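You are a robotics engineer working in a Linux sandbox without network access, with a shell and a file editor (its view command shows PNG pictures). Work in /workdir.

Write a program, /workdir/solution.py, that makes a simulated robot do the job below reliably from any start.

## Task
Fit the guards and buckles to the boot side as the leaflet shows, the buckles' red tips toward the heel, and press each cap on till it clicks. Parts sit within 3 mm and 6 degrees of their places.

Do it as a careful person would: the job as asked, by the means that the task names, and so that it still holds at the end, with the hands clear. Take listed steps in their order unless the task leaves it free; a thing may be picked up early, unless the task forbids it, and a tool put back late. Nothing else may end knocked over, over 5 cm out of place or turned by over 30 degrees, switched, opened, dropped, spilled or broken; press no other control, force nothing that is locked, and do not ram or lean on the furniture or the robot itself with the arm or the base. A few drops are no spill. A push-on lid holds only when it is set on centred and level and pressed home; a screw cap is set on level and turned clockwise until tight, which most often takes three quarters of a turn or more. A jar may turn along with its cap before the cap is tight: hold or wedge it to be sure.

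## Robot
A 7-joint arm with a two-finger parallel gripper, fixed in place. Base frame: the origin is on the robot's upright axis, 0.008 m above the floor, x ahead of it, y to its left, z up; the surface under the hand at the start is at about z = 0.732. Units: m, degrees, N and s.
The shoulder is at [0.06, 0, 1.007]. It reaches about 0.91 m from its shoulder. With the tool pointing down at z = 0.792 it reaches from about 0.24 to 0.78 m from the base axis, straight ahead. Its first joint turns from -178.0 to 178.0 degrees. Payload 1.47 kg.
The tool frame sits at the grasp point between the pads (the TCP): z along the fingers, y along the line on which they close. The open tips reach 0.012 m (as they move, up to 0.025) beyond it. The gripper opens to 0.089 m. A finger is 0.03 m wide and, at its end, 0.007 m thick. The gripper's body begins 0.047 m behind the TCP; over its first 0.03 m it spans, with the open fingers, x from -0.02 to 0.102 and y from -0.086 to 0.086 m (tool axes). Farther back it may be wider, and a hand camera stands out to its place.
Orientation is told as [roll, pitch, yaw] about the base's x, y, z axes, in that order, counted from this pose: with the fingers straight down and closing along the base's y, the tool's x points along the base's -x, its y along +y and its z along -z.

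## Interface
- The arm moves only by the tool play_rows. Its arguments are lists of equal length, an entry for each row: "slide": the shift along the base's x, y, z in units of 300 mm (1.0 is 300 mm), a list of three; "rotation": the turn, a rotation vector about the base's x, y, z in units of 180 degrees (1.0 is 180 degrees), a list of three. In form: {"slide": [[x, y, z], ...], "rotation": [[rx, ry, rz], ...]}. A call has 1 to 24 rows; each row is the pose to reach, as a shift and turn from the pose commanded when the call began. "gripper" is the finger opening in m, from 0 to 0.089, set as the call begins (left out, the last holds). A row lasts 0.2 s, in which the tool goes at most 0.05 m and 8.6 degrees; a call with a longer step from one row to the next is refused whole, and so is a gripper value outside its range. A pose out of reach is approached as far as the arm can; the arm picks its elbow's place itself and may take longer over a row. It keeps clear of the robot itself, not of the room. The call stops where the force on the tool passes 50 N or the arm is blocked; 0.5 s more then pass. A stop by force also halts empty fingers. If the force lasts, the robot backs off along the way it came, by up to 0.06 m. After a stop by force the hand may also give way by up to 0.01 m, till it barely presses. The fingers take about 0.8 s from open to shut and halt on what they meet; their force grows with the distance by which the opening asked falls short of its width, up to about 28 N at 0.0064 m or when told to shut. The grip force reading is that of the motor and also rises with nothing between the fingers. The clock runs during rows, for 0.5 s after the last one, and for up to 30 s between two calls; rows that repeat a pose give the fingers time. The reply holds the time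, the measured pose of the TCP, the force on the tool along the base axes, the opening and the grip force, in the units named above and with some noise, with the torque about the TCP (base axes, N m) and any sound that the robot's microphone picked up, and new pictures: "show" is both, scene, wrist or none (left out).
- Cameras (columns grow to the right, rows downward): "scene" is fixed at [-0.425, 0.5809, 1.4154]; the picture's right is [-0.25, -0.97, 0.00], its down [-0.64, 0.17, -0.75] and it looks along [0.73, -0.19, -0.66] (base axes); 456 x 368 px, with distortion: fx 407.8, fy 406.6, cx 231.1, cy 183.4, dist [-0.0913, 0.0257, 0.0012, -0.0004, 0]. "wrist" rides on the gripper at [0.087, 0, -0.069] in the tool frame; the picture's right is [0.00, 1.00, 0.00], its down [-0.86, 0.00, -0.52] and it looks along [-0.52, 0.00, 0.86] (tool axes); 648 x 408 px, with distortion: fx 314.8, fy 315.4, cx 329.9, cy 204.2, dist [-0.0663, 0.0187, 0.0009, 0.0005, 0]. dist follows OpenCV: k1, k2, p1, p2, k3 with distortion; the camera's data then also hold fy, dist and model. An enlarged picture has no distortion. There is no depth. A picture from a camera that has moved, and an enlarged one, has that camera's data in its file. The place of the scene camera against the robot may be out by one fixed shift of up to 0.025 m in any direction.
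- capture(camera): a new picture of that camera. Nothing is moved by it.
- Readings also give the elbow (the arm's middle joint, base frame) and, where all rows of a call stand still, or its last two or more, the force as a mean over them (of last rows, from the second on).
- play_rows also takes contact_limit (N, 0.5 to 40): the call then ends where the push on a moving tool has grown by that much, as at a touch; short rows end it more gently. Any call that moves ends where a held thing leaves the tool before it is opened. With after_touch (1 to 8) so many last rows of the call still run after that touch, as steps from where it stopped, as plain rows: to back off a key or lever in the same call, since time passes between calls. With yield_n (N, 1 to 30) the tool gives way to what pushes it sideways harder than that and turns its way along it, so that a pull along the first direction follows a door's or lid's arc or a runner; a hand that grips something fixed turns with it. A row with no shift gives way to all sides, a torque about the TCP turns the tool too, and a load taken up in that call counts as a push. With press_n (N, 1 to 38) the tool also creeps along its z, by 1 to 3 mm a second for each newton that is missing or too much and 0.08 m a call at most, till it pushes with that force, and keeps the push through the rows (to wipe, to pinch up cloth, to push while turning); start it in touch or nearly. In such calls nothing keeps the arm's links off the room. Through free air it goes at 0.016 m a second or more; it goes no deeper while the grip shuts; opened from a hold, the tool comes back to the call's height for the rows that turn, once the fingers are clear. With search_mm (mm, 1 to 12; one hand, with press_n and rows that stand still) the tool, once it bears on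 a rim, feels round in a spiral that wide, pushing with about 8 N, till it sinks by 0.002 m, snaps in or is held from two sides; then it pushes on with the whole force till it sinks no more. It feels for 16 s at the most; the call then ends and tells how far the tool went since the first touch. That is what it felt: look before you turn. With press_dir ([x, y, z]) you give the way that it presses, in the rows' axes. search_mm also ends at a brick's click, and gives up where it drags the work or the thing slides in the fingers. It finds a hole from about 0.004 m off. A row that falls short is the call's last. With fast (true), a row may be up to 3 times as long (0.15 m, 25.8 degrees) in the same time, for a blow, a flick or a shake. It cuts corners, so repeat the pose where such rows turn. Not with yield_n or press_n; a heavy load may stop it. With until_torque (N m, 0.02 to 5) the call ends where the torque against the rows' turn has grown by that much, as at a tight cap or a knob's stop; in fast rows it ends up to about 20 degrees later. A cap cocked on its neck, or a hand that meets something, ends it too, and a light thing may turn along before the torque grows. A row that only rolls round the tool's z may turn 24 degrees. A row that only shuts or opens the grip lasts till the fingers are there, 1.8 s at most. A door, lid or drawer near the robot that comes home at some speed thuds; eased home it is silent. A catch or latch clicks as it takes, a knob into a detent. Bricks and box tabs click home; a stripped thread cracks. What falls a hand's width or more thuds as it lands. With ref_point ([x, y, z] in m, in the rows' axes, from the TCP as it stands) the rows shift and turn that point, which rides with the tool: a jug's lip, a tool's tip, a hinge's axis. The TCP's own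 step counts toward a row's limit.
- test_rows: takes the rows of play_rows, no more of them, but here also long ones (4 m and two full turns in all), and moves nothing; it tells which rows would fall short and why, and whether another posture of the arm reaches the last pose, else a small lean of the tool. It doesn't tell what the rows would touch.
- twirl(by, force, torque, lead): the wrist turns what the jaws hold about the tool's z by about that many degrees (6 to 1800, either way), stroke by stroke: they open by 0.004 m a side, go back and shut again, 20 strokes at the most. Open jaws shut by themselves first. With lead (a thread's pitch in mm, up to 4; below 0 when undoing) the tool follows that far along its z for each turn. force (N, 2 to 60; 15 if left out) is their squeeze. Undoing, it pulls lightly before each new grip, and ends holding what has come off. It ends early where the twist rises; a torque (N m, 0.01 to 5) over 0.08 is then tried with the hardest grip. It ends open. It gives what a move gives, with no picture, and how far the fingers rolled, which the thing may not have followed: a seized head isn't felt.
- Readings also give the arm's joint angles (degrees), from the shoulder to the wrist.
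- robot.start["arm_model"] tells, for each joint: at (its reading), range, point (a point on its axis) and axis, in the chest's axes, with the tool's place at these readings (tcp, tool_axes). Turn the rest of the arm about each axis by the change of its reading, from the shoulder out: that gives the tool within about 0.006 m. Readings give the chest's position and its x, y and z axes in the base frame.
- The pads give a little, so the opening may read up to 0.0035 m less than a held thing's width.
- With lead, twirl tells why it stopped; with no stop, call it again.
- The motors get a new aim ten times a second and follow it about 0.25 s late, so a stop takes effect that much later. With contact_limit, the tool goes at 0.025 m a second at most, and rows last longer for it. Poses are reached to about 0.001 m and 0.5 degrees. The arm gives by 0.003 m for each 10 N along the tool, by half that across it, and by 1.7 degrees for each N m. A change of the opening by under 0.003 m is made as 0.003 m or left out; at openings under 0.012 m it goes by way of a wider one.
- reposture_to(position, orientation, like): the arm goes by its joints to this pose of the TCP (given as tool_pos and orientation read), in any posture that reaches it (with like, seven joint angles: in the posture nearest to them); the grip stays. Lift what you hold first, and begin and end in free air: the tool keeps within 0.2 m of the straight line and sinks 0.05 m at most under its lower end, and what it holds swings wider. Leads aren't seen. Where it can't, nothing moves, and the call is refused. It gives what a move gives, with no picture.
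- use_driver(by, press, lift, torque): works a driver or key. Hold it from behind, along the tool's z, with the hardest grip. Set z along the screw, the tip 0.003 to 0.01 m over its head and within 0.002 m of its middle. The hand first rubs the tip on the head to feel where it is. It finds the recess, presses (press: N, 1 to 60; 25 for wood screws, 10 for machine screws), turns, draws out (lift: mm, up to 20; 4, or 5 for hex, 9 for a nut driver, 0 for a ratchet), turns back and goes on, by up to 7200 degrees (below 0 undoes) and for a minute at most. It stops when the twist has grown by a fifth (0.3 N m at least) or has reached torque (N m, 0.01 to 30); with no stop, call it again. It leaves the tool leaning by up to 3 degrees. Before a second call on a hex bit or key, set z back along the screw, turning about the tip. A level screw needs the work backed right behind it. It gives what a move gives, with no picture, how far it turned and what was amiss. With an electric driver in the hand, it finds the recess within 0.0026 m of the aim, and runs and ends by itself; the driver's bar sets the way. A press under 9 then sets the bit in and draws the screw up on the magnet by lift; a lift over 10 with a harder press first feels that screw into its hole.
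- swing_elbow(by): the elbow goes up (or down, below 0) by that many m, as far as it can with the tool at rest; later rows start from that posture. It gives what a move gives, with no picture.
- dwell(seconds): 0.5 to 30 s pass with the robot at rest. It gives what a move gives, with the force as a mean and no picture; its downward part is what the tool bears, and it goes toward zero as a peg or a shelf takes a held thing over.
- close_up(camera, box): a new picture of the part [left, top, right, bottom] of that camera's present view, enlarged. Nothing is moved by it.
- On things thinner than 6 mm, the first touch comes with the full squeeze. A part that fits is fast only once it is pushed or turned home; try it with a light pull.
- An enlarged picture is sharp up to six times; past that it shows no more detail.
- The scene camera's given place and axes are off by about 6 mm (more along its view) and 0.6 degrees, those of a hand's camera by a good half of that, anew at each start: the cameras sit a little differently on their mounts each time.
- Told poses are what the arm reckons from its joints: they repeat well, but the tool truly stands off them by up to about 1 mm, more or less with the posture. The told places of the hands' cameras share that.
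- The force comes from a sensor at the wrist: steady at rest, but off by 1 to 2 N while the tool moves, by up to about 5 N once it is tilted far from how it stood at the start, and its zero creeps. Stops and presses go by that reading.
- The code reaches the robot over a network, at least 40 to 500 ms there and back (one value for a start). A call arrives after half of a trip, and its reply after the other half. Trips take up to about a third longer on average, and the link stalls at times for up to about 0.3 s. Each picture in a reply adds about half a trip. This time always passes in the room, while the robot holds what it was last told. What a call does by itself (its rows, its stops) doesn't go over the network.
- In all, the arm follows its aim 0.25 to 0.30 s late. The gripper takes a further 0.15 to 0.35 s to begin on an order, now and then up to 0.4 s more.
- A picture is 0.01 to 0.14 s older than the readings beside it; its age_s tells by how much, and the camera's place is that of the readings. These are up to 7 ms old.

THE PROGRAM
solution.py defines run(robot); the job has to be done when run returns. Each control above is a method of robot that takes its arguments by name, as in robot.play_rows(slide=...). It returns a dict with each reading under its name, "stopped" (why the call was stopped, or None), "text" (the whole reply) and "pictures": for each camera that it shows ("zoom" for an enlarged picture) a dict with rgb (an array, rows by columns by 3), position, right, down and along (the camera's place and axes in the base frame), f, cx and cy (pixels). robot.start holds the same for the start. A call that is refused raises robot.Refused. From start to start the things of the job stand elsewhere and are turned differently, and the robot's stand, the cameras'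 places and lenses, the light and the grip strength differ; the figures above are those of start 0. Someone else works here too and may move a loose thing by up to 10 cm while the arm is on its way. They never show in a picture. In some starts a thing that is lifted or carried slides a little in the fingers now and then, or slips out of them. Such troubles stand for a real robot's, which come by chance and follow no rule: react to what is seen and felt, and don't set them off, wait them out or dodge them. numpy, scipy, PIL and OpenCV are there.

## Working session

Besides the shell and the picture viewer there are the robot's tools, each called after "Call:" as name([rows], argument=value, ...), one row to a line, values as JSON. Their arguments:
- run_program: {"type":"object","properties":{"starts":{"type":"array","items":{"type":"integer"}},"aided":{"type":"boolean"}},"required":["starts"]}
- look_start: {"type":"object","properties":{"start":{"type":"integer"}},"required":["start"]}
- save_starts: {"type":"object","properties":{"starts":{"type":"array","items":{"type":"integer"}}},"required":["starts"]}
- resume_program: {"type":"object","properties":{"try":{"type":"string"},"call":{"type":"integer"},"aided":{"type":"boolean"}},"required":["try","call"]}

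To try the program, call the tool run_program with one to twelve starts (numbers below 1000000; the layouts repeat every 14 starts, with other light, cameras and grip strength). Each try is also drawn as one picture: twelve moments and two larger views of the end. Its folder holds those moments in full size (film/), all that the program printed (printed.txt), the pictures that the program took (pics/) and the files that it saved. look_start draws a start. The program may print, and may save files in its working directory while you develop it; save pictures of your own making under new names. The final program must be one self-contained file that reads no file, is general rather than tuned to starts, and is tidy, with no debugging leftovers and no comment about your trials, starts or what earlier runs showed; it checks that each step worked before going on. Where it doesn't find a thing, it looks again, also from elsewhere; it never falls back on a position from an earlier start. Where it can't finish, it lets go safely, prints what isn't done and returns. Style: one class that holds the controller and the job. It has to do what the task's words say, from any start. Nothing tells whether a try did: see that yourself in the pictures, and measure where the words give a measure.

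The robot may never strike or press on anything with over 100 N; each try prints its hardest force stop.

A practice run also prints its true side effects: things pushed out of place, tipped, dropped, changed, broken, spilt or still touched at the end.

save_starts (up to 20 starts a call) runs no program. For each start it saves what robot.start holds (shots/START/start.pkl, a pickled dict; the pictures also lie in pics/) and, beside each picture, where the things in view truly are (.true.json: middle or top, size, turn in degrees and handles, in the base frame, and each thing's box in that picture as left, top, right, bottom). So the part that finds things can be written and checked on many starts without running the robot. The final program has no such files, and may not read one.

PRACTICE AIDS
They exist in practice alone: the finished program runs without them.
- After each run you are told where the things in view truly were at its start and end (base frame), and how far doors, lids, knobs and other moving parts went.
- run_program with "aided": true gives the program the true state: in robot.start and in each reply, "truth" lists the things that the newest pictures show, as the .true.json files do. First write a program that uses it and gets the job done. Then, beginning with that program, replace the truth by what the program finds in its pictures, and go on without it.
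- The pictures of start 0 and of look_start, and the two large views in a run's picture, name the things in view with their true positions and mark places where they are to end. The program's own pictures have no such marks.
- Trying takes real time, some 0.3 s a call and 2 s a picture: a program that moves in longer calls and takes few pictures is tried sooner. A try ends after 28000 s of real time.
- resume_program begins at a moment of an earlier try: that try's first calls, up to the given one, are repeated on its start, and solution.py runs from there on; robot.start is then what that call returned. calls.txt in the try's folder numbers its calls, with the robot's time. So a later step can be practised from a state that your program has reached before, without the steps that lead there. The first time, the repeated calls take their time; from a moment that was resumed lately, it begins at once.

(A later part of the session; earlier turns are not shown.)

```bash
cd /workdir && cat p3_vis.py p5_dev.py
```

```text
# ---------------------------------------------------------------- vision

def lens_of(picture):
    return np.array([[picture["f"], 0, picture["cx"]],
                     [0, picture.get("fy", picture["f"]), picture["cy"]], [0, 0, 1]])


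def make_view(picture, mount_error):
    """An undistorted picture with its camera's pose, as told and as corrected."""
    left, _, right = np.linalg.svd(np.array([picture[k] for k in ("right", "down", "along")]).T)
    told = pose(picture["position"])
    told[:3, :3] = left @ right
    lens = lens_of(picture)
    rgb = cv2.GaussianBlur(np.asarray(picture["rgb"], np.float32), (0, 0), 0.6)
    if "dist" in picture:
        rgb = cv2.undistort(rgb, lens, np.array(picture["dist"], float))
    return SimpleNamespace(rgb=rgb, told=told, camera=told @ mount_error, lens=lens,
                           size=np.array(rgb.shape[1::-1]), blinds=[])


def project(view, points):
    scaled = apply(inv(view.camera), points) @ view.lens.T
    return scaled[..., :2] / np.maximum(scaled[..., 2:], 1e-4)


def on_level(view, pixel, height):
    """The point at this height that shows at a pixel."""
    ray = view.camera[:3, :3] @ inv(view.lens) @ [*pixel, 1]
    return view.camera[:3, 3] + ray * (height - view.camera[2, 3]) / min(ray[2], -1e-3)


def pixels_per_mm(view, points):
    return MM * view.lens[0, 0] / np.median(apply(inv(view.camera), points)[..., 2])


def colours(image, pixels):
    return cv2.remap(image, np.float32(pixels), None, cv2.INTER_LINEAR, borderMode=cv2.BORDER_REPLICATE)


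def in_sight(view, points, blinds=()):
    """Which points lie in the picture with no solid in front of them."""
    pixels = project(view, points)
    seen = ((pixels > 3) & (pixels < view.size - 4)).all(-1)
    for frame, box in [*view.blinds, *blinds]:
        eye = apply(inv(frame), view.camera[:3, 3])
        rays = apply(inv(frame), points) - eye + 1e-12
        first, second = ((np.array(corner) * MM - eye) / rays for corner in box)
        enter, leave = np.minimum(first, second).max(-1), np.maximum(first, second).min(-1)
        seen &= (enter > leave) | (enter > 0.998) | (leave < 0)
    return seen


def visible_edges(view, kind, frame):
    """The edge samples that show when a thing has this pose, and their normals in the picture."""
    edges = kind.edges.copy()
    to_eye = unit(apply(inv(frame), view.camera[:3, 3]) - edges[:, :3])
    facing = 2 * (to_eye[:, 2] > 0) + ((to_eye * edges[:, 6:9]).sum(1) > 0)
    across = unit(np.cross(edges[:, 3:6], to_eye))
    across *= np.sign((across * edges[:, 6:9]).sum(1, keepdims=True))
    edges[:, :3] += across * edges[:, 9:10]
    edges[:, 6:9] = across
    edges = edges[(edges[:, 10].astype(int) >> facing) % 2 == 1]
    edges = edges[in_sight(view, apply(frame, edges[:, :3]), [(frame, box) for box in kind.hides])]
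    pixels, ahead, outside = (project(view, apply(frame, edges[:, :3] + 1e-5 * step))
                              for step in (0, edges[:, 3:6], edges[:, 6:9]))
    normals = unit(ahead - pixels)[:, ::-1] * [1, -1]
    return edges, normals * np.sign((normals * (outside - pixels)).sum(1, keepdims=True))


def match_edges(view, kind, frame, reach):
    """For each visible sample, the likeliest edge in the picture within reach (mm) across it."""
    edges, normals = visible_edges(view, kind, frame)
    if not len(edges):
        return None
    points = apply(frame, edges[:, :3])
    pixels = project(view, points)
    span = max(2.0, reach * pixels_per_mm(view, points))
    step = max(0.5, span / 12)
    offsets = np.arange(-round(span / step) - 2, round(span / step) + 3) * step
    image = cv2.GaussianBlur(view.rgb, (0, 0), 0.6 * step) if step > 1 else view.rgb
    probes = pixels[:, None] + offsets[:, None] * normals[:, None]
    tangents = normals[:, None, ::-1] * [1, -1]
    profile = sum(colours(image, probes + k * tangents) for k in (-1.5, 0, 1.5)) / 3
    slope = profile[:, 2:] - profile[:, :-2]
    shade = edges[:, 11:12]
    strength = np.where(shade == 0, norm(slope, axis=2), 1.7 * shade * slope.mean(2))
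    before, here, after = strength[:, :-2], strength[:, 1:-1], strength[:, 2:]
    peaks = np.where((here >= before) & (here > after) & (here > 2.5), here, 0)
    best = (np.sqrt(peaks) * np.exp(-(offsets[2:-2] / span) ** 2)).argmax(1)
    before, here, after, peak = (a[np.arange(len(best)), best] for a in (before, here, after, peaks))
    fraction = 0.5 * (before - after) / np.minimum(before - 2 * here + after, -1e-6)
    shift = offsets[best + 2] + step * np.clip(fraction, -0.5, 0.5)
    return SimpleNamespace(view=view, points=edges[:, :3], normals=normals, span=span,
                           found=pixels + shift[:, None] * normals, weight=peak / (peak + 8))


def fit(views, kind, placed, spread, reaches):
    """Fit numbers, spread about zero, so that placed(numbers, view) lays a thing on its edges.

    Returns the numbers and the share of the visible samples that lie on an edge.
    """
    def errors(scaled):
        return np.concatenate([
            ((project(m.view, apply(placed(scaled * spread, m.view), m.points)) - m.found)
             * m.normals).sum(1) / (0.2 * m.span) for m in matches])

    scaled, prior = np.zeros(len(spread)), np.eye(len(spread))
    for reach in reaches:
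        matches = [match_edges(view, kind, placed(scaled * spread, view), reach) for view in views]
        matches = [m for m in matches if m]
        if sum(len(m.points) for m in matches) < 12:
            return scaled * spread, 0.0
        trust = np.concatenate([m.weight for m in matches])
        error = errors(scaled)
        slopes = np.column_stack([(errors(scaled + 1e-3 * d) - error) / 1e-3 for d in prior])
        for softness in (3, 2, 1, 1, 1):
            weighted = slopes.T * trust / (1 + (error / softness) ** 2)
            scaled = scaled - np.linalg.solve(weighted @ slopes + prior, weighted @ error + scaled)
            error = errors(scaled)
    return scaled * spread, np.mean((np.abs(error) < 2) & (trust > 0))


def refine(views, kind, frame, spread, reaches):
    """Settle a thing's pose, which is good to about spread (mm and degrees, in its own axes)."""
    change, share = fit(views, kind, lambda x, _: frame @ nudge(x), spread, reaches)
    return frame @ nudge(change), share


def edge_directions(view, scale):
    """The shrunk picture's edge directions, as vectors of twice their angle, and its projection."""
    small = cv2.resize(view.rgb, None, fx=scale, fy=scale, interpolation=cv2.INTER_AREA)
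    gx, gy = (cv2.Sobel(small, cv2.CV_32F, *order) / 8 for order in ((1, 0), (0, 1)))
    xx, yy, xy = (cv2.GaussianBlur(np.einsum("ijk,ijk->ij", a, b), (0, 0), 0.6)
                  for a, b in ((gx, gx), (gy, gy), (gx, gy)))
    shrink = np.array([[scale, 0, (scale - 1) / 2], [0, scale, (scale - 1) / 2], [0, 0, 1]])
    return (np.dstack([xx - yy, 2 * xy]) / (xx + yy + 20)[..., None],
            shrink @ view.lens @ inv(view.camera)[:3])


def sweep(views, kind, seeds, spans, cell, axes=LEVEL, every=1):
    """Shift each seed pose along the axes by up to spans, in steps of cell (mm).

    Gives for each the pose at which the pictures' edges run most like the thing's, and that
    likeness, the best first. Edges count for less the more of them run the same way.
    """
    fields = [edge_directions(view, 1 / np.clip(cell * pixels_per_mm(view, seeds[0][:3, 3]), 1, 40))
              for view in views]
    shifts = grid([np.arange(-(span // cell), span // cell + 1) for span in spans])
    shifts = shifts * cell * MM @ axes[:3, :3].T
    stray = 0.05 * norm(shifts / MM, axis=1) / max(*spans, 1)
    results = []
    for seed in seeds:
        total, count = 0, 0
        for view, (field, projection) in zip(views, fields):
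            edges, normals = (rows[::every] for rows in visible_edges(view, kind, seed))
            if len(edges):
                u, v, w = (np.float32(projection[:, :3] @ shifts.T)[..., None]
                           + np.float32(apply(projection @ seed, edges[:, :3]).T)[:, None])
                found = cv2.remap(field, u / w, v / w, cv2.INTER_LINEAR).reshape(len(shifts), -1)
                x, y = np.float32(normals.T)
                ways = np.column_stack([x * x - y * y, 2 * x * y])
                rarity = 1 - ways @ ways.mean(0)
                total += found @ (ways * rarity[:, None]).ravel() / max(rarity.mean(), 0.6)
                count += len(edges)
        scores = total / max(count, 0.15 * len(kind.edges) * len(views) / every) - stray
        results.append((pose(shifts[scores.argmax()]) @ seed, scores.max()))
    return sorted(results, key=lambda result: -result[1])


def turned(frame, kind):
    return [frame @ pose(yaw=yaw) for yaw in range(0, max(kind.period, 1), 5)]


def tumbled(point, kind):
    """All the ways in which a thing may lie after a fall, with its core at this point."""
    if kind.period:
        turns = product(range(0, 180, 6), (-24, -12, 0, 12, 24), range(-100, 101, 20))
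    else:
        turns = [(yaw, tilt, 0) for tilt in range(0, 181 if kind.snaps else 61, 12)
                 for yaw in np.linspace(0, 360, 1 + int(30 * np.sin(np.radians(tilt))), False)]
    return [pose(point, *turn) @ inv(kind.core) for turn in turns]


def by_red_tip(views, frame):
    """A buckle's pose, turned round if its red tip shows at the other end."""
    ends = apply(frame, np.array([[[-12.5, 0, 13], [12.5, 0, 13]]]) * MM)
    tip, tail = np.mean([np.log(colours(v.rgb, project(v, ends))[0] + 12) @ RED for v in views], 0)
    return frame @ pose(yaw=180) if tail > tip + 0.25 else frame


def locate(views, kind, seeds, spans, spread, axes=LEVEL):
    """Sweep and refine the seeds in order till one fits well enough; the best pose and its merit."""
    cell = 0.7 if kind.size[0] > 12 else 0.25
    best, best_merit = seeds[0], 0.0
    for seed in seeds:
        found, _ = sweep(views, kind, [seed], spans, cell, axes)[0]
        if kind is BUCKLE:
            found = by_red_tip(views, found)
        found, share = refine(views, kind, found, spread, np.multiply(cell, (2.4, 1.6, 1, 0.7, 0.5)))
        merit = share * sweep(views, kind, [found], (0, 0, 0), 0.6 * cell)[0][1]
        if merit > 1.05 * best_merit:
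            best, best_merit = found, merit
        if merit > 0.42:
            break
    return best, best_merit


def locate_fallen(views, kind, point):
    """The pose and merit of a thing that lies anyhow near a point; each view judges it alone."""
    def settled(views, frame, slack):
        spread = np.multiply(slack, (1, 1, 1, 3, 3, 3 if kind.period else 0.01))
        return locate(views, kind, [frame], (cell / 2,) * 3, spread)

    span, cell, seeds = 6 + kind.size[0] / 2, min(3, kind.size[0] / 6.5), []
    for spans, step in (((span, span, 9), cell), ((2.1 * cell,) * 3, cell / 3)):
        ranked = sweep(views, kind, tumbled(point, kind), spans, step, every=len(kind.edges) // 100)
        seeds += [frame for frame, _ in ranked[:30]]
        point = (ranked[0][0] @ kind.core)[:3, 3]
    frames = [settled(views, seed, 2)[0] for seed in seeds]
    merits = [np.mean([settled([view], frame, 0.5)[1] for view in views]) for frame in frames]
    return settled(views, frames[np.argmax(merits)], 2)[0], max(merits)


def blobs(view, weights, width, contrast, depth):
    """The pixels of the spots that stand out in this tint and width (mm), the plainest first."""
    size = width * MM * view.lens[0, 0] / depth
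    tint = cv2.GaussianBlur(np.log(view.rgb + 12) @ np.float32(weights), (0, 0), 1)
    tint = cv2.morphologyEx(tint, cv2.MORPH_TOPHAT, np.ones((2 * round(0.8 * size) + 5,) * 2))
    tint = cv2.GaussianBlur(tint, (0, 0), size / 4)
    peaks = tint == cv2.dilate(tint, np.ones((2 * round(0.6 * size) + 5,) * 2))
    rows, columns = np.nonzero(peaks & (tint > contrast))
    return np.column_stack([columns, rows])[np.argsort(-tint[rows, columns])]




import time as _time
np.set_printoptions(precision=2, suppress=True, linewidth=200)
TILES = []
def trace(job, tag, view, kind, found, prior, share, score):
    W = found
    D = inv(prior) @ W
    Bd = inv(job.board) @ W if job.board is not None else W
    edges = visible_edges(view, kind, found)[0]
    if tag == "sight" and score < 0.25: return
    print(f"  [{len(TILES)}] c{job.robot.n} {tag} {kind.name}: at", (Bd[:3, 3] / MM).round(1), round(heading(Bd)), f"lean {lean(Bd):.0f} d", (D[:3, 3] / MM).round(1),
          Rotation.from_matrix(D[:3, :3]).as_rotvec(degrees=True).round(1), (f"share {share:.2f} " if share else "") + f"score {score:.2f} n {len(edges)}")
    if tag in ("sight", "board"): return
    im = np.clip(view.rgb[:408, :648, ::-1], 0, 255).astype(np.uint8)
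    im = cv2.resize(im, None, fx=.5, fy=.5, interpolation=cv2.INTER_AREA)
    for p in project(view, apply(found, edges[:, :3])):
        cv2.circle(im, tuple(int(round((a - .5) * 8)) for a in p), 8, (255, 0, 255), -1, cv2.LINE_AA, 4)
    T = np.zeros((204, 324, 3), np.uint8); T[:im.shape[0], :im.shape[1]] = im
    cv2.putText(T, f"{len(TILES)} {tag} {kind.name} {score:.2f}", (2, 12), 0, .42, (0, 255, 255), 1)
    TILES.append(T)
def save_tiles():
    for k in range(0, len(TILES), 30):
        t = TILES[k:k + 30]; t = t + [t[0] * 0] * (-len(t) % 5)
        cv2.imwrite(f"tiles{k // 30}.jpg", np.vstack([np.hstack(t[i:i + 5]) for i in range(0, len(t), 5)]))
import builtins
def print(*a):
    with open("log.txt", "a") as f: builtins.print(*a, file=f)

import pickle
class Counter:
    def __init__(s, robot): s._r, s.n = robot, 0
    def __getattr__(s, k):
        f = getattr(s._r, k)
        if k in ("start", "Refused"): return f
        def g(*a, **kw):
            s.n += 1
            return f(*a, **kw)
        return g
KINDS = {k.name: k for k in (SLIDER, GUARD, BUCKLE, PAD, DISC, CAP, RED_CAP)}
STATES = {}
_fill = BootFitter.fill
def fill(self, seat):
    STATES[self.robot.n] = dict(board=self.board, leaflet=self.leaflet, tray=self.tray, told_mount=self.told_mount, mount_error=self.mount_error, aim=self.aim,
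        done=[bool(s.done) for s in self.seats], things=[(t.kind.name, t.frame) for t in self.loose])
    print("== call", self.robot.n, "seat", [s is seat for s in self.seats].index(True), seat.kind.name, self.reading["time_s"])
    return _fill(self, seat)
BootFitter.fill = fill
def restore(robot, state):
    robot = Counter(robot)
    robot.start = {**robot.start, **robot.capture(camera="wrist")}
    job = BootFitter(robot)
    job.seats = leaflet_steps(state["board"])
    for s, d in zip(job.seats, state.pop("done")): s.done = d
    job.loose = [SimpleNamespace(kind=KINDS[n], frame=f) for n, f in state.pop("things")]
    job.__dict__.update(state)
    return job
def finish(job):
    save_tiles()
    pickle.dump(STATES, open("states.pkl", "wb"))
    print("DONE", "".join("x" if s.done else "-" for s in job.seats))
def run(robot):
    job = BootFitter(Counter(robot))
    try:
        job.work()
    finally:
        finish(job)
```

```bash
cd /workdir && sed -n 315,392p p4_job.py; cat sf.py ed.py resume.sh sum.sh lg.sh tl.py
```

```text
        view.blinds += solids_of(self.fitted())
        view.blinds += [(self.hand @ frame, box) for frame, box in solids_of([self.held])]
        found, share = refine([view], BOOT, self.board, (1, 1, 0.1, 0.02, 0.02, 0.3), (3, 1.5, 1))
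        trace(self, "board", view, BOOT, found, self.board, share, 0)  #DEV
        return found if share > 0.6 else self.board

    def find_leaflet(self):
        """Find the leaflet that stands behind the board, so as to keep clear of it."""
        for x in (100, -50, 250):
            view = self.look_from(x, 250, -90, 24, height=380)
            seeds = [self.board @ at(x, 280, TABLE + 2, yaw=yaw) for yaw in np.arange(-24, 25, 1.5)]
            found, score = sweep([view], LEAFLET, seeds, (150, 75, 0), 3, self.board)[0]
            trace(self, "leaflet", view, LEAFLET, found, seeds[16], 0, score)  #DEV
            if score > 0.5:
                self.leaflet = found
                return

    def sightings(self, view, kind):
        """What may be things of a kind not yet known, in a whole picture: rough poses and scores."""
        cell, span = max(1.2, kind.size[0] / 25), 0.6 * kind.size[0] if kind.period else 6
        for cue in kind.cues:
            seeds = []
            for pixel in blobs(view, *cue, 0.4):
                seed = self.board
                for _ in range(2):
                    seed = self.floor(on_level(view, pixel, seed[2, 3] + 0.8 * kind.size[2] * MM))
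                x, y, _ = (inv(self.board) @ seed)[:3, 3] / MM
                if abs(x - 50) < 600 and abs(y - 70) < 330 and in_sight(view, seed[:3, 3]):
                    seeds.append(seed)
            for seed in seeds[:7 if kind.period else 30]:
                if not self.is_known(kind, raised(seed, 7)[:3, 3]):
                    found, score = sweep([view], kind, turned(seed, kind), (span, span, 0), cell, seed)[0]
                    trace(self, "sight", view, kind, found, seed, 0, score)  #DEV
                    if score > 0.35:
                        found, _ = refine([view], kind, found, (2, 2, 0.1, 0.1, 0.1, 3), (2 * cell, cell))
                    yield found, score

    def note(self, kind, frame):
        if frame is not None and not self.is_known(kind, (frame @ kind.core)[:3, 3]):
            self.loose.append(SimpleNamespace(kind=kind, frame=frame))

    def survey(self):
        """Find the tray and all that is still to be fitted, from more places if need be.

        While something is missing, the likeliest doubtful spots get a closer look as well.
        """
        self.loose, self.tray = [], None
        mishap, doubts, examined = self.hand, [], []
        for count, lookout in enumerate(LOOKOUTS, 1):
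            view = self.look_from(*lookout, gripper=0.089 if count <= 3 else 0.0)
            view.blinds += self.leaflet_solids()
            if self.tray is None:
                self.tray = next((frame for frame, score in self.sightings(view, TRAY) if score > 0.35), None)
            for kind in filter(self.lacking, PARTS):
                for rough, score in self.sightings(view, kind):
                    doubts.append((apart(rough, mishap) / 1500 - score, kind, raised(rough, 7)[:3, 3]))
                    if score > 0.35:
                        self.note(kind, self.measure(kind, rough, 3))
                    if not self.lacking(kind):
                        break
            for _, kind, point in sorted(doubts, key=lambda doubt: doubt[0]):
                fresh = all(other is not kind or norm(point - spot) > kind.size[0] * MM / 2
                            for other, spot in examined)
                if len(examined) < 2 * count - 4 and fresh and self.lacking(kind) and not self.is_known(kind, point):
                    examined.append((kind, point))
                    self.note(kind, self.examine(kind, point))
            if not any(map(self.lacking, PARTS)):
                break
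        print("survey", self.reading["time_s"], len(self.loose), [k.name for k in PARTS if self.lacking(k)])  #DEV

    # ------------------------------------------------------------ taking

    def grasps(self, kind, frame):
        """Ways to take a thing that lies like this, each with a cost.

        Cheapest are those that let it be fitted at once or, if it has toppled, be stood up.
        """
        core = (frame @ kind.core)[:3, 3]
exec(open('p1_geom.py').read()+open('p2_models.py').read()+open('p3_vis.py').read()+open('p4_job.py').read())
import geo,glob,re,pickle,time
np.set_printoptions(precision=2, suppress=True, linewidth=200)
NS=SimpleNamespace
def context(run):
    d=glob.glob(f'runs/{run}')[0]
    S=list(pickle.load(open(d+'/states.pkl','rb')).values())[-1]
    return NS(d=d,**S)
def V(ctx,n,width=None):
    v=make_view(geo.load(glob.glob(f'{ctx.d}/pics/{n:03d}_*.png')[0]),ctx.mount_error); v.hand=v.told@inv(ctx.told_mount)
    if width is not None: v.blinds=[(v.hand,b) for b in finger_boxes(width)]
    return v
def draw(v,model,F,txt=''):
    im=v.rgb[:,:,::-1].astype(np.uint8).copy()
    for p in project(v,apply(F,visible_edges(v,model,F)[0][:,:3])): cv2.circle(im,tuple(int(round(a*16)) for a in p),20,(255,0,255),-1,cv2.LINE_AA,4)
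    cv2.putText(im,txt,(2,16),0,.6,(0,255,255),1)
    return cv2.resize(im,(648,408))
def show(ims,c=3,s=.7):
    ims=list(ims); ims+=[ims[0]*0]*(-len(ims)%c)
    cv2.imwrite('m.png',cv2.resize(np.vstack([np.hstack(ims[i:i+c]) for i in range(0,len(ims),c)]),None,fx=s,fy=s,interpolation=cv2.INTER_AREA))
def zooms(c):
    L=[l for l in open(c.d+'/log.txt') if re.search(r'\] (c\d+ )?(measure|held|examine)',l)]
    Z=sorted(int(f.split('/')[-1].split('_')[0]) for f in glob.glob(c.d+'/pics/*zoom.json'))
    C=dict(zip([int(l.split()[0]) for l in open(c.d+'/calls.txt') if 'close_up' in l],Z))
    return [(l,C[int(l.split()[1][1:])]) for l in L]
def sub(s,a,b):
    assert s.count(a)==1,(s.count(a),a)
    return s.replace(a,b)
def between(s,a,b,new):
    i=s.index(a); j=s.index(b,i) if b else len(s)
    return s[:i]+new+s[j:]
#!/bin/bash
# resume.sh RUNDIR CALL [python statements]
cd /workdir && ./build.sh && python3 - "$@" <<'P'
import sys,pickle,base64
S=pickle.load(open(f'runs/{sys.argv[1]}/states.pkl','rb'))[int(sys.argv[2])]
body=sys.argv[3] if len(sys.argv)>3 else 'job.assemble()'
body='\n'.join('        '+l for l in body.split('\n'))
open('solution.py','a').write(f'''
def run(robot):
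    import base64
    job = restore(robot, pickle.loads(base64.b64decode({base64.b64encode(pickle.dumps(S))!r})))
    try:
{body}
    finally:
        finish(job)
''')
P
#!/bin/bash
for d in $(ls -d runs/$1_start* | sort -t t -k3 -n); do echo "#### $d $(tail -1 $d/log.txt)"; grep -h "STOP\|looking again\|clicked False\|stopping\|not done\|no click\|^survey.*\['" $d/log.txt | sed 's/; the commanded pose is now the measured one//; s/stopped in row/row/' | cut -c1-150; done
#!/bin/bash
# lg.sh RUN from to : condensed log
grep -v "sight\|board boot\|width" runs/$1/log.txt | awk '/examine/{if(++e%3!=0)next}1' | sed 's/  */ /g; s/\] \[[^]]*\] \(share\|score\)/] \1/; s/stopped in row/row/; s/ n [0-9]*$//' | sed -n "${2:-1},${3:-\$}p" | cut -c1-130
import cv2,sys,numpy as np
T=[]
for a in sys.argv[1:]:
    r,ns=a.split(':')
    for n in map(int,ns.split(',')):
        im=cv2.imread(f'runs/{r}/tiles{n//30}.jpg'); k=n%30
        T.append(im[k//5*204:k//5*204+204,k%5*324:k%5*324+324])
c=min(4,len(T)); T+=[T[0]*0]*(-len(T)%c)
cv2.imwrite('m.png',np.vstack([np.hstack(T[i:i+c]) for i in range(0,len(T),c)]))
```

```bash
cd /workdir && ls runs | tail -30; ./sum.sh 027
```

```text
020_start10
021_start10
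022_start8
023_start0
024_start0
025_start8
026_start100
026_start101
026_start102
026_start103
026_start104
026_start105
026_start106
026_start107
026_start108
026_start109
026_start110
026_start111
027_start112
027_start113
027_start114
027_start115
027_start116
027_start117
027_start118
027_start119
027_start121
027_start122
027_start123
027_start125
#### runs/027_start112 DONE xxxxxxxxxxxxxxx---
the yellow ankle pad isn't where it was; looking again
   STOP 600.5 row 3: the held thing left the tool 42.9 None [348.78 240.11  33.48]
the yellow ankle pad isn't where it was; looking again
the yellow ankle pad isn't where it was; looking again
the yellow ankle pad isn't where it was; looking again
stopping: the yellow ankle pad isn't where it was
not done: the yellow ankle pad at (0, 0) mm from the ankle
not done: the grey ankle disc at (0, 0) mm from the ankle
not done: the red cap at (0, 0) mm from the ankle
#### runs/027_start113 DONE xxxxxxxxx---------
   STOP 444.0 row 8: the held thing left the tool 4.8 None [-42.87 164.88  61.64]
the brass cap slipped out of the fingers; looking again
the fingers missed the brass cap; looking again
the fingers missed the brass cap; looking again
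the buckle has left its seat; looking again
stopping: the fingers missed the brass cap
not done: the brass cap at (-34, 165) mm from the ankle
not done: the brass cap at (22, 165) mm from the ankle
not done: the brass cap at (-34, 117) mm from the ankle
not done: the brass cap at (22, 117) mm from the ankle
not done: the brass cap at (-34, 69) mm from the ankle
not done: the brass cap at (22, 69) mm from the ankle
not done: the yellow ankle pad at (0, 0) mm from the ankle
not done: the grey ankle disc at (0, 0) mm from the ankle
not done: the red cap at (0, 0) mm from the ankle
#### runs/027_start114 DONE xxxxxxxxxxxxxxxxxx
survey 400.8 17 ['white toe slider']
no white toe slider was found; looking again
the fingers missed the buckle; looking again
the grey ankle disc isn't where it was; looking again
#### runs/027_start115 DONE xxxxxxxxxxxxxxxxxx
the white toe slider isn't where it was; looking again
#### runs/027_start116 DONE xxxxxxxxxxxxxxxxxx
   STOP 677.6 row 1: the held thing left the tool 46.699999999999996 None [496.5  243.99  15.68]
the fingers missed the grey ankle disc; looking again
#### runs/027_start117 DONE xxxxxxxx----------
   STOP 353.1 row 11: the held thing left the tool 11.299999999999999 None [-109.54  104.18   61.56]
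the buckle slipped out of the fingers; looking again
survey 552.1 9 ['buckle']
no buckle was found; looking again
survey 770.4 9 ['buckle']
no buckle was found; looking again
survey 1013.8 9 ['buckle']
no buckle was found; looking again
survey 1322.7 9 ['buckle']
stopping: no buckle was found
not done: the buckle at (-6, 69) mm from the ankle
not done: the brass cap at (-34, 165) mm from the ankle
not done: the brass cap at (22, 165) mm from the ankle
not done: the brass cap at (-34, 117) mm from the ankle
not done: the brass cap at (22, 117) mm from the ankle
not done: the brass cap at (-34, 69) mm from the ankle
not done: the brass cap at (22, 69) mm from the ankle
not done: the yellow ankle pad at (0, 0) mm from the ankle
not done: the grey ankle disc at (0, 0) mm from the ankle
not done: the red cap at (0, 0) mm from the ankle
#### runs/027_start118 DONE xxxxxxxxxxxxxxxxxx
#### runs/027_start119 DONE xxxxxxxxxxxxxxxxxx
the fingers missed the blue heel guard; looking again
   STOP 332.0 row 1: the held thing left the tool 2.0 None [ -0.82 -63.43  39.07]
the brass cap slipped out of the fingers; looking again
   STOP 561.3 row 11: the held thing left the tool 4.0 None [147.48  25.61  61.9 ]
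the brass cap slipped out of the fingers; looking again
   STOP 847.6 row 9: the held thing left the tool 47.199999999999996 None [48.73 34.19 62.61]
the grey ankle disc slipped out of the fingers; looking again
#### runs/027_start121 DONE xxxxxxxxxxxxxxxxxx
   STOP 123.5 row 18: the held thing left the tool 4.0 None [177.45 -46.51  62.02]
the brass cap slipped out of the fingers; looking again
the fingers missed the brass cap; looking again
the fingers missed the brass cap; looking again
   STOP 509.2 row 22: the held thing left the tool 3.2 None [ 89.   -57.83  61.74]
the brass cap slipped out of the fingers; looking again
#### runs/027_start122 DONE xxxxxxxxxxxxxxxxxx
#### runs/027_start123 DONE xxxxxxxxxxxxxxxxxx
#### runs/027_start125 DONE xxxxxxxxxxxxxxxxxx
   STOP 619.4 row 3: the held thing left the tool 44.3 None [ 0.56  0.39 23.63]
```

```bash
cd /workdir && ./lg.sh 027_start113 | grep -n "" | sed -n '/STOP 444/,$p' | cut -c1-170 | head -90
```

```text
146: STOP 444.0 row 8: the held thing left the tool; the commanded pose is now the measured one 4.8 None [-42.87 164.88 61.64]
147:the brass cap slipped out of the fingers; looking again
148: [76] c283 measure yellow ankle pad: at [287.4 172.1 -17.4] 0 lean 0 d [0.3 0.2 0.7] score 0.97
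149: [77] c284 measure brass cap: at [415.8 -14. -13.9] 0 lean 0 d [0.3 0.2 0.1] share 0.45 score 0.81
150: [78] c285 measure brass cap: at [372.9 -12.5 -13.8] 0 lean 0 d [ 1.1 -1. 0.2] share 0.50 score 0.75
151: [79] c286 measure brass cap: at [417.5 29. -13.9] 0 lean 0 d [-1.8 0.7 0.1] share 0.44 score 0.74
152: [80] c287 measure brass cap: at [374.5 30.5 -13.9] 0 lean 0 d [-1.7 0.7 0.1] share 0.48 score 0.76
153: [81] c288 measure brass cap: at [333. 75.1 -13.8] 0 lean 0 d [ 0.7 -0.6 0.2] share 0.53 score 0.79
154: [82] c289 measure red cap: at [376. 73.5 -13.4] 0 lean 0 d [-0.1 0.3 0.6] share 0.37 score 0.72
155: [83] c290 measure grey ankle disc: at [287.6 171.1 -18.4] -4 lean 3 d [-0. -0.3 -0.3] score 0.28
156: [84] c291 measure grey ankle disc: at [378.1 273.2 -17.5] 0 lean 0 d [0.4 0.1 0.5] score 0.84
157: [85] c294 measure brass cap: at [-50.9 158.5 -0.1] 0 lean 0 d [ 0.4 0.3 -0.1] share 0.63 score 0.60
158: [86] c298 measure brass cap: at [-103.4 -98.4 -3. ] 0 lean 0 d [ 2.9 0.6 -0. ] share 0.03 score 0.05
159: [89] c304 examine brass cap: at [-48.5 157.6 9.9] -76 lean 178 d [ 2.8 -0.5 -0.1] score 0.63
160:survey 474.0 9 []
161:== call 304 seat 9 brass cap 474.0
162: [90] c306 measure buckle: at [ -4.1 165.4 0.1] 0 lean 0 d [1.9 0.4 0.1] score 0.63
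163:pick brass cap 485.7 [ 5. -20. -0.] [ -0.52 0. -26.43] 27.0 16.5
164: [91] c308 measure brass cap: at [-48.5 156.6 9.6] 117 lean 179 d [0.4 0.9 0.3] share 0.55 score 0.61
165: down [ 0.33 -0.21 -0.85] [16.9, 50.4, 50.1, 92.9, -60.7, 71.6, -44.9] None
166: dwell [ 0.13 1.87 2.1 -0.01 0.2 -0.03] [16.9, 50.5, 50.2, 92.4, -60.3, 71.8, -45.4]
167:the fingers missed the brass cap; looking again
168: [92] c317 measure yellow ankle pad: at [287.2 172. -17.9] 0 lean 0 d [0.2 0.3 0.2] score 0.98
169: [93] c318 measure brass cap: at [372.7 -12.6 -13.9] 0 lean 0 d [-2.6 1.9 0.1] share 0.28 score 0.76
170: [94] c319 measure brass cap: at [374.3 30.3 -13.9] 0 lean 0 d [-2.5 1.2 0.1] share 0.46 score 0.71
171: [95] c320 measure brass cap: at [415.7 -14.1 -14. ] 0 lean 0 d [-1.7 1.2 0. ] share 0.44 score 0.75
172: [96] c321 measure brass cap: at [417.3 28.9 -14. ] 0 lean 0 d [0.3 0.8 0.1] share 0.43 score 0.76
173: [97] c322 measure brass cap: at [332.9 74.9 -13.8] 1 lean 0 d [ 0.5 -0.8 0.2] share 0.52 score 0.80
174: [98] c323 measure red cap: at [375.9 73.3 -13.5] 0 lean 0 d [-0.1 0.3 0.5] share 0.39 score 0.73
175: [99] c324 measure grey ankle disc: at [287.3 170.7 -18.3] 0 lean 3 d [-1.8 -0.6 -0.3] score 0.32
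176: [100] c325 measure grey ankle disc: at [378. 272.9 -17.6] 0 lean 0 d [0.2 0.1 0.4] score 0.85
177: elbow False [-58.8, 19.7, 98.9, 127.9, -23.2, 57.7, -74.3] [34.7, -2.4, 0.9, 128.5, 0.2, 54.1, -92.5]
178: [101] c330 measure brass cap: at [-46.4 153.8 0.1] -4 lean 0 d [0.3 0.6 0.1] share 0.41 score 0.34
179: [104] c339 examine brass cap: at [-45.4 153.2 10. ] 135 lean 170 d [ 1.4 -0. -0. ] score 0.63
180:survey 528.5 9 []
181:== call 339 seat 9 brass cap 528.5
182: [105] c341 measure buckle: at [ -4.1 165.8 0.7] 0 lean 0 d [1.9 0.8 0.7] score 0.63
183:pick brass cap 540.4 [ 26. -20. -0.] [ -0.52 0. -26.43] 27.0 17.2
184: [106] c343 measure brass cap: at [-45.7 152. 9.7] 128 lean 171 d [-0.7 -1. 0.1] share 0.51 score 0.56
185: down [-0.19 0.03 -0.07] [14.7, 43.4, 47.0, 102.8, -62.1, 59.8, -60.4] None
186:the fingers missed the brass cap; looking again
187: [107] c351 measure yellow ankle pad: at [287.3 171.7 -17.3] 0 lean 0 d [0.2 0.2 0.8] score 0.98
188: [108] c352 measure brass cap: at [415.8 -14.4 -13.9] 0 lean 0 d [-2.1 1.7 0.1] share 0.44 score 0.76
189: [109] c353 measure brass cap: at [372.9 -13. -13.8] 0 lean 0 d [ 0.9 -1. 0.2] share 0.50 score 0.74
190: [110] c354 measure brass cap: at [374.4 30. -13.8] 0 lean 0 d [-2.1 0.8 0.2] share 0.48 score 0.75
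191: [111] c355 measure brass cap: at [417.5 28.5 -13.8] 0 lean 0 d [-2.3 1. 0.2] share 0.45 score 0.75
192: [112] c356 measure brass cap: at [333. 74.6 -13.7] 0 lean 0 d [ 0.9 -0.6 0.3] share 0.54 score 0.81
193: [113] c357 measure red cap: at [376. 73.1 -13.4] 0 lean 0 d [-0.1 0.3 0.6] share 0.37 score 0.72
194: [114] c358 measure grey ankle disc: at [287.5 170.6 -18.4] 0 lean 3 d [ 1.5 -1.2 -0.4] score 0.29
195: [115] c359 measure grey ankle disc: at [378. 272.8 -17.4] 0 lean 0 d [0.2 0.1 0.6] score 0.82
196: [116] c362 measure brass cap: at [-43.7 152.3 0. ] 1 lean 0 d [ 0.4 -0. 0. ] share 0.23 score 0.29
197: elbow False [-70.3, 9.0, 107.7, 128.7, -10.5, 54.4, -84.2] [29.4, -2.5, 6.2, 128.7, 0.2, 53.9, -92.4]
198: [119] c373 examine brass cap: at [-42. 151.4 10.4] 24 lean 164 d [ 2.1 -0.9 0.4] score 0.64
199:survey 585.1 9 []
200:== call 373 seat 9 brass cap 585.1
201: [120] c375 measure buckle: at [ -3.3 165.9 0.6] 0 lean 0 d [2.7 0.9 0.6] score 0.59
202: [121] c378 measure buckle: at [ -3.6 166.3 0.3] 0 lean 0 d [2.4 1.3 0.3] score 0.59
203:the buckle has left its seat; looking again
204: [122] c382 measure yellow ankle pad: at [287.7 172. -17.5] 0 lean 0 d [0.3 0.4 0.6] score 0.98
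205: [123] c383 measure brass cap: at [415.9 -14.1 -14. ] 0 lean 0 d [0.8 0.4 0. ] share 0.42 score 0.74
206: [124] c384 measure brass cap: at [373.1 -12.6 -13.9] -1 lean 0 d [-2.3 1.8 0.1] share 0.53 score 0.77
207: [125] c385 measure brass cap: at [417.6 28.9 -13.9] 0 lean 0 d [0.1 0.5 0.1] share 0.43 score 0.73
208: [126] c386 measure brass cap: at [374.7 30.5 -13.9] 0 lean 0 d [1.4 0.3 0.1] share 0.48 score 0.75
209: [127] c387 measure brass cap: at [333.2 75.1 -13.8] 1 lean 0 d [-0.4 -0.2 0.2] share 0.50 score 0.80
210: [128] c388 measure red cap: at [376.2 73.4 -13.5] 0 lean 0 d [-0.2 0.5 0.5] share 0.38 score 0.75
211: [129] c389 measure grey ankle disc: at [287.8 170.9 -18.4] 0 lean 3 d [ 2.2 -1.4 -0.3] score 0.32
212: [130] c390 measure grey ankle disc: at [378.4 273.1 -17.6] 0 lean 0 d [0.1 0.4 0.4] score 0.83
213: [131] c393 measure brass cap: at [-43.6 152.2 0.2] -4 lean 1 d [0.3 0.1 0.2] share 0.23 score 0.30
214: [132] c394 measure buckle: at [ -5.1 166.5 1.7] 0 lean 0 d [ 0.3 -0.2 1.7] score 0.78
215: elbow False [-38.4, -8.3, 72.4, 128.4, 9.7, 54.7, 80.0] [30.9, -2.4, 4.8, 128.4, 0.2, 54.2, 87.3]
216: [135] c405 examine brass cap: at [-42.4 151.2 10. ] 2 lean 164 d [ 1.4 -0.9 -0. ] score 0.63
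217:survey 640.9 10 []
218:== call 405 seat 6 buckle 640.9
219:pick buckle 640.9 [ 0. -0. 0.] [ 0. 0. -20.1] 34.5 6.5
220: [136] c407 measure buckle: at [ -3.4 165.9 0.7] 0 lean 0 d [ 1.8 -0.6 -1. ] score 0.60
221: down [0.56 0.1 0.37] [14.3, 40.3, 33.3, 98.5, -27.6, 49.7, -68.1] None
222: [137] c413 held buckle: at [ -6. 165.1 31.7] 1 lean 0 d [-0. -0. -0.8] score 0.73
223: in [0.63 0.63 8.95] [0.4, 0.4, 0.6] [14.2, 39.4, 33.7, 98.3, -26.9, 50.7, -68.4] row 7: the force on the tool 
224: search [ 2.56 -0.02 -0.24] [0.0, 0.2, 0.2] it sank and bears again, or is h
225: [138] c418 held buckle: at [ -2.9 165.2 0.3] 0 lean 0 d [ 0.4 -0.1 0.5] score 0.61
226: seated [ 2.94 -0.12 0.22]
227: [139] c421 held buckle: at [ -5.8 165.3 31.8] 0 lean 0 d [0.2 0. 0.1] score 0.73
228: in [-0.15 0.47 8.89] [0.4, 0.3, 0.5] [14.7, 39.3, 33.4, 98.4, -26.9, 50.4, -67.8] row 7: the force on the tool 
229: search [1.96 0.28 0.29] [0.2, 0.2, 0.2] it sank and bears again, or is h
230: [140] c426 held buckle: at [ -4. 165.7 -0. ] 0 lean 0 d [-0.3 0.1 -0.4] score 0.64
231: seated [ 1.64 0.37 -0.09]
232: [141] c430 measure buckle: at [ -4.2 165.5 0.4] 0 lean 0 d [1.8 0.5 0.4] score 0.62
233:== call 430 seat 9 brass cap 684.2
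234: [142] c432 measure buckle: at [ -4.2 165.5 0.3] 0 lean 0 d [1.8 0.5 0.3] score 0.63
235:pick brass cap 685.7 [ 22. -20. -0.] [ -0.52 -0. -26.43] 27.0 33.9
```

```bash
cd /workdir && ./lg.sh 027_start121 | grep -n "" | sed -n '/STOP 123/,$p' | cut -c1-170 | grep -v "measure" | head -70; sed -n 280,316p p4_job.py
```

```text
63:the brass cap slipped out of the fingers; looking again
82: [66] c120 examine brass cap: at [246.1 -17.3 -7.3] -106 lean 180 d [0.5 0.4 0.7] score 0.71
83:survey 157.5 16 []
84:== call 120 seat 2 brass cap 157.5
86:pick brass cap 170.4 [ -8. -20. -0.] [ -0.52 0. -26.43] 27.0 16.5
88: down [0.18 0.47 0.19] [-9.1, 17.5, 30.2, 135.5, -51.3, 37.2, -56.4] None
89:the fingers missed the brass cap; looking again
108: [89] c160 examine brass cap: at [249. 41. -7.6] 126 lean 179 d [1.7 0.2 0.4] score 0.69
109:survey 215.0 16 []
110:== call 160 seat 2 brass cap 215.0
112:pick brass cap 228.4 [-15. -20. -0.] [ -0.52 -0. -26.43] 27.0 16.5
114: down [-0.26 0.12 -0.33] [-11.3, 29.8, 37.8, 120.5, -54.0, 49.5, -50.2] None
115: [92] c170 held brass cap: at [139.5 94.7 51.5] -91 lean 100 d [ 1.2 -0.4 -0.5] score 0.50
116: put [ 0.14 -0.12 13.46] 100 60 [1.5, 0.0, -0.5] [-26.8, 62.1, 51.2, 149.6, -1.0, -64.8, -53.1]
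117:pick brass cap 251.9 [-90. -0. 0.] [ 8. 0. -21.39] 27.0 23.1
119: [96] c184 examine brass cap: at [140.4 107.1 6.9] 97 lean 180 d [ 0.4 7.1 -0.1] score 0.68
120:pick brass cap 266.2 [174. -20. 0.] [ -0.52 0. -26.43] 27.0 34.7
121: down [-0.28 0.06 -0.31] [43.9, 31.1, -23.3, 109.7, 40.8, 52.8, 52.6] None
122: [97] c191 held brass cap: at [139.5 95.6 51.4] -90 lean 101 d [1.5 0.1 0.6] score 0.55
123: put [ 0.33 0.29 13.89] 101 60 [1.4, -0.2, -0.6] [71.4, 63.0, -50.0, 144.8, -16.9, -81.1, 42.9]
124: elbow False [86.0, 48.4, -77.8, 96.6, -131.2, -76.6, 140.8] [39.9, -3.0, -0.5, 129.2, -0.1, 53.7, 1.0]
125:pick brass cap 304.9 [-105. -0. 0.] [ 8. 0. -21.39] 27.0 23.1
127: [101] c207 examine brass cap: at [140.7 106.7 7.1] 155 lean 180 d [0.7 6.7 0.1] score 0.69
128:pick brass cap 319.6 [ 0. -20. -0.] [ -0.52 0. -26.43] 27.0 31.8
129: down [-0.27 -0.38 -0.1 ] [33.5, 26.9, 4.3, 114.5, -33.1, 43.5, -65.8] None
130: dwell [0.67 2.07 3.5 0.3 0.1 0. ] [33.3, 26.6, 4.5, 114.6, -33.1, 43.2, -66.1]
131: dwell [-0.78 -1.07 -2.27 0. -0. -0. ] [33.4, 26.7, 4.4, 114.9, -33.3, 42.9, -65.8]
132:the fingers missed the brass cap; looking again
150: [121] c245 examine brass cap: at [146.6 102.6 6.7] 110 lean 179 d [-1.6 -1.3 -0.3] score 0.66
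151:survey 374.8 16 []
152:== call 245 seat 2 brass cap 374.8
154: elbow False [-53.1, 26.6, 98.9, 127.6, -30.5, 60.6, -65.2] [34.9, -2.9, 4.4, 129.0, 0.2, 53.9, -89.0]
155:pick brass cap 393.5 [ -6. -20. -0.] [ -0.52 -0. -26.43] 27.0 37.6
157: down [-0.09 -0.41 -0.33] [40.9, 27.3, -4.1, 113.8, -26.6, 43.9, -65.1] None
158: [124] c257 held brass cap: at [139.7 94.9 51. ] -90 lean 101 d [ 1. -0.5 -0.4] score 0.52
159: put [-0.17 0.13 13.65] 101 60 [1.6, 0.3, -0.6] [24.1, 18.5, 2.4, 143.2, 164.9, 42.0, -175.3]
160: elbow False [-4.2, 42.2, 69.7, 95.7, 138.3, -72.4, -143.7] [36.2, -3.0, 3.1, 129.2, 0.2, 53.6, 1.2]
161:pick brass cap 422.8 [-106. -0. 0.] [ 8. -0. -21.39] 27.0 23.1
163: [128] c273 examine brass cap: at [144.8 91.6 3.4] 86 lean 87 d [ 4.8 -8.4 -3.6] score 0.60
164:pick brass cap 437.4 [-94. -0. 0.] [ 11.5 0. -21.39] 27.0 8.1
165: down [0.31 0.03 0.17] [30.3, 26.5, -0.4, 114.5, 0.6, 39.0, -5.3] None
166: [129] c280 held brass cap: at [139.8 97.2 36.4] -90 lean 27 d [-0.2 -0.3 -1.1] score 0.85
167: put [0.25 0.27 6.8 ] 27 60 [1.6, -0.4, -0.6] [-11.5, 49.8, 35.8, 147.9, -6.7, -63.8, -32.2]
168:pick brass cap 471.9 [-90. -0. 0.] [ 8. -0. -21.39] 27.0 23.1
170: [133] c294 examine brass cap: at [140.7 96.8 -2.1] 155 lean 0 d [-0. 0.2 -9.1] score 0.79
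171:pick brass cap 486.3 [-175. 0. 0.] [ 8. 0. -21.39] 27.0 11.8
172: down [-0.12 -0.33 0.34] [45.7, 26.2, -16.8, 116.7, 11.9, 38.7, 68.2] None
174:the brass cap slipped out of the fingers; looking again
192: [153] c330 examine brass cap: at [101. -20.3 6.7] 88 lean 87 d [-2.8 -3.7 -3.3] score 0.51
193:survey 541.4 16 []
194:== call 330 seat 2 brass cap 541.4
196:pick brass cap 554.4 [-92. -0. 0.] [ 11.5 -0. -21.39] 27.0 7.5
198: down [ 0.66 -0.3 0.24] [22.9, 9.1, 10.6, 141.0, -3.7, 30.0, 1.5] None
199: [156] c340 held brass cap: at [139.8 97.3 36.5] -90 lean 27 d [ 0.1 -0.5 -0.9] score 0.78
200: put [ 0.28 -0.11 6.84] 27 60 [1.3, -0.4, -1.1] [-20.6, 56.2, 45.6, 148.2, -3.1, -63.5, -43.9]
201:pick brass cap 579.9 [-90. -0. 0.] [ 8. -0. -21.39] 27.0 23.1
203: [160] c354 examine brass cap: at [140.8 96.4 -2.3] 52 lean 0 d [ 0.2 0.1 -9.3] score 0.78
204:pick brass cap 594.1 [172. 0. 0.] [ 8. -0. -21.39] 27.0 13.2
205: down [-0.26 -0.07 -0.21] [54.2, 27.5, -25.7, 116.9, 18.3, 39.4, 76.7] None
206: [161] c362 held brass cap: at [ 94.7 -64.7 35.3] 0 lean 0 d [ 0.1 0.4 -0.7] score 0.62
207: in [0.44 0.38 1.14] [0.0, -0.5, -0.5] [45.7, -1.3, -10.6, 153.3, -0.3, 28.0, -92.9] None
208: [162] c366 held brass cap: at [ 95.5 -65.6 5.7] 0 lean 0 d [-0.4 -0.7 0.5] score 0.61
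209: seated [ 0. -0.33 1.64]
210: press [-0.06 0.35 0.53] [-2.6, -1.9, 16.5] None None
211: press [-0.38 0.1 0.23] [-3.4, -2.0, 24.6] None None
212: press [-0.55 -0.28 -1.07] [-5.0, -3.5, 33.0] None snap
214:== call 378 seat 3 brass cap 638.5
216:pick brass cap 640.3 [-0. -0. -0.] [ 8. 0. -21.39] 27.0 6.7
218: down [-0.12 -0.17 0.43] [31.4, 16.8, -26.0, 135.2, 14.6, 30.5, -133.7] None
219: [166] c389 held brass cap: at [168.1 -64.7 34.9] 180 lean 0 d [ 0.8 -0.2 0.1] score 0.66
    def find_boot(self):
        """Look down from high up, to one side and the other, till the boot's outline shows."""
        self.move(raised(self.aim, max(0, 1100 - self.aim[2, 3] / MM)), gripper=0.089)
        for bearing in azimuth(self.aim) + np.array([0, -25, 25, -50, 50, -80, 80]):
            hand = pose([*SHOULDER[:2], 1.12], bearing) @ at(480, yaw=180, pitch=12)
            self.follow(path(self.aim, hand, 40, self.roll) + [hand])
            view = self.look()
            spots = [on_level(view, pixel, 0.76) for pixel in blobs(view, *BOOT.cues[0], 0.47)]
            for spot in [spot for spot in spots if 0.25 < norm((spot - SHOULDER)[:2]) < 0.75][:6]:
                found, _ = sweep([view], BOOT, turned(pose(spot), BOOT), (110, 110, 0), 6)[0]
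                found, share = refine([view], BOOT, found, (10, 10, 20, 0.3, 0.3, 3), (12, 8, 4, 2))
                trace(self, "boot", view, BOOT, found, pose(spot), share, 0)  #DEV
                if share > 0.85 and len(visible_edges(view, BOOT, found)[0]) > 0.3 * len(BOOT.edges):
                    self.board = upright(found)
                    return
        raise RuntimeError("the boot side wasn't found")

    def calibrate(self):
        """Fit the board's pose and the error of the camera's mount to views from several sides."""
        def placed(change, view):
            return view.camera @ inv(view.told @ nudge(change[6:])) @ self.board @ nudge(change[:6])

        places = ((0, 70, 180, 30), (210, 60, 180, -5), (50, 170, -90, 0), (-90, 30, 0, -5), (120, 70, 0, 30))
        views = [self.look_from(*place, height=210) for place in places]
        change, share = fit(views, BOOT, placed, (10, 10, 15, 0.03, 0.03, 2, 4, 4, 6, 0.4, 0.4, 0.4),
                            (16, 12, 8, 5, 3, 2, 1.5))
        print("calibrate", change.round(2), share)  #DEV
        if share < 0.7:
            raise RuntimeError("the views of the boot side don't agree")
        self.board, self.mount_error = self.board @ nudge(change[:6]), nudge(change[6:])
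        self.seats = leaflet_steps(self.board)

    def board_from_here(self):
        """The board's pose as the camera sees it now, which takes out the arm's own error here."""
        view = self.look()
        view.blinds += solids_of(self.fitted())
        view.blinds += [(self.hand @ frame, box) for frame, box in solids_of([self.held])]
```

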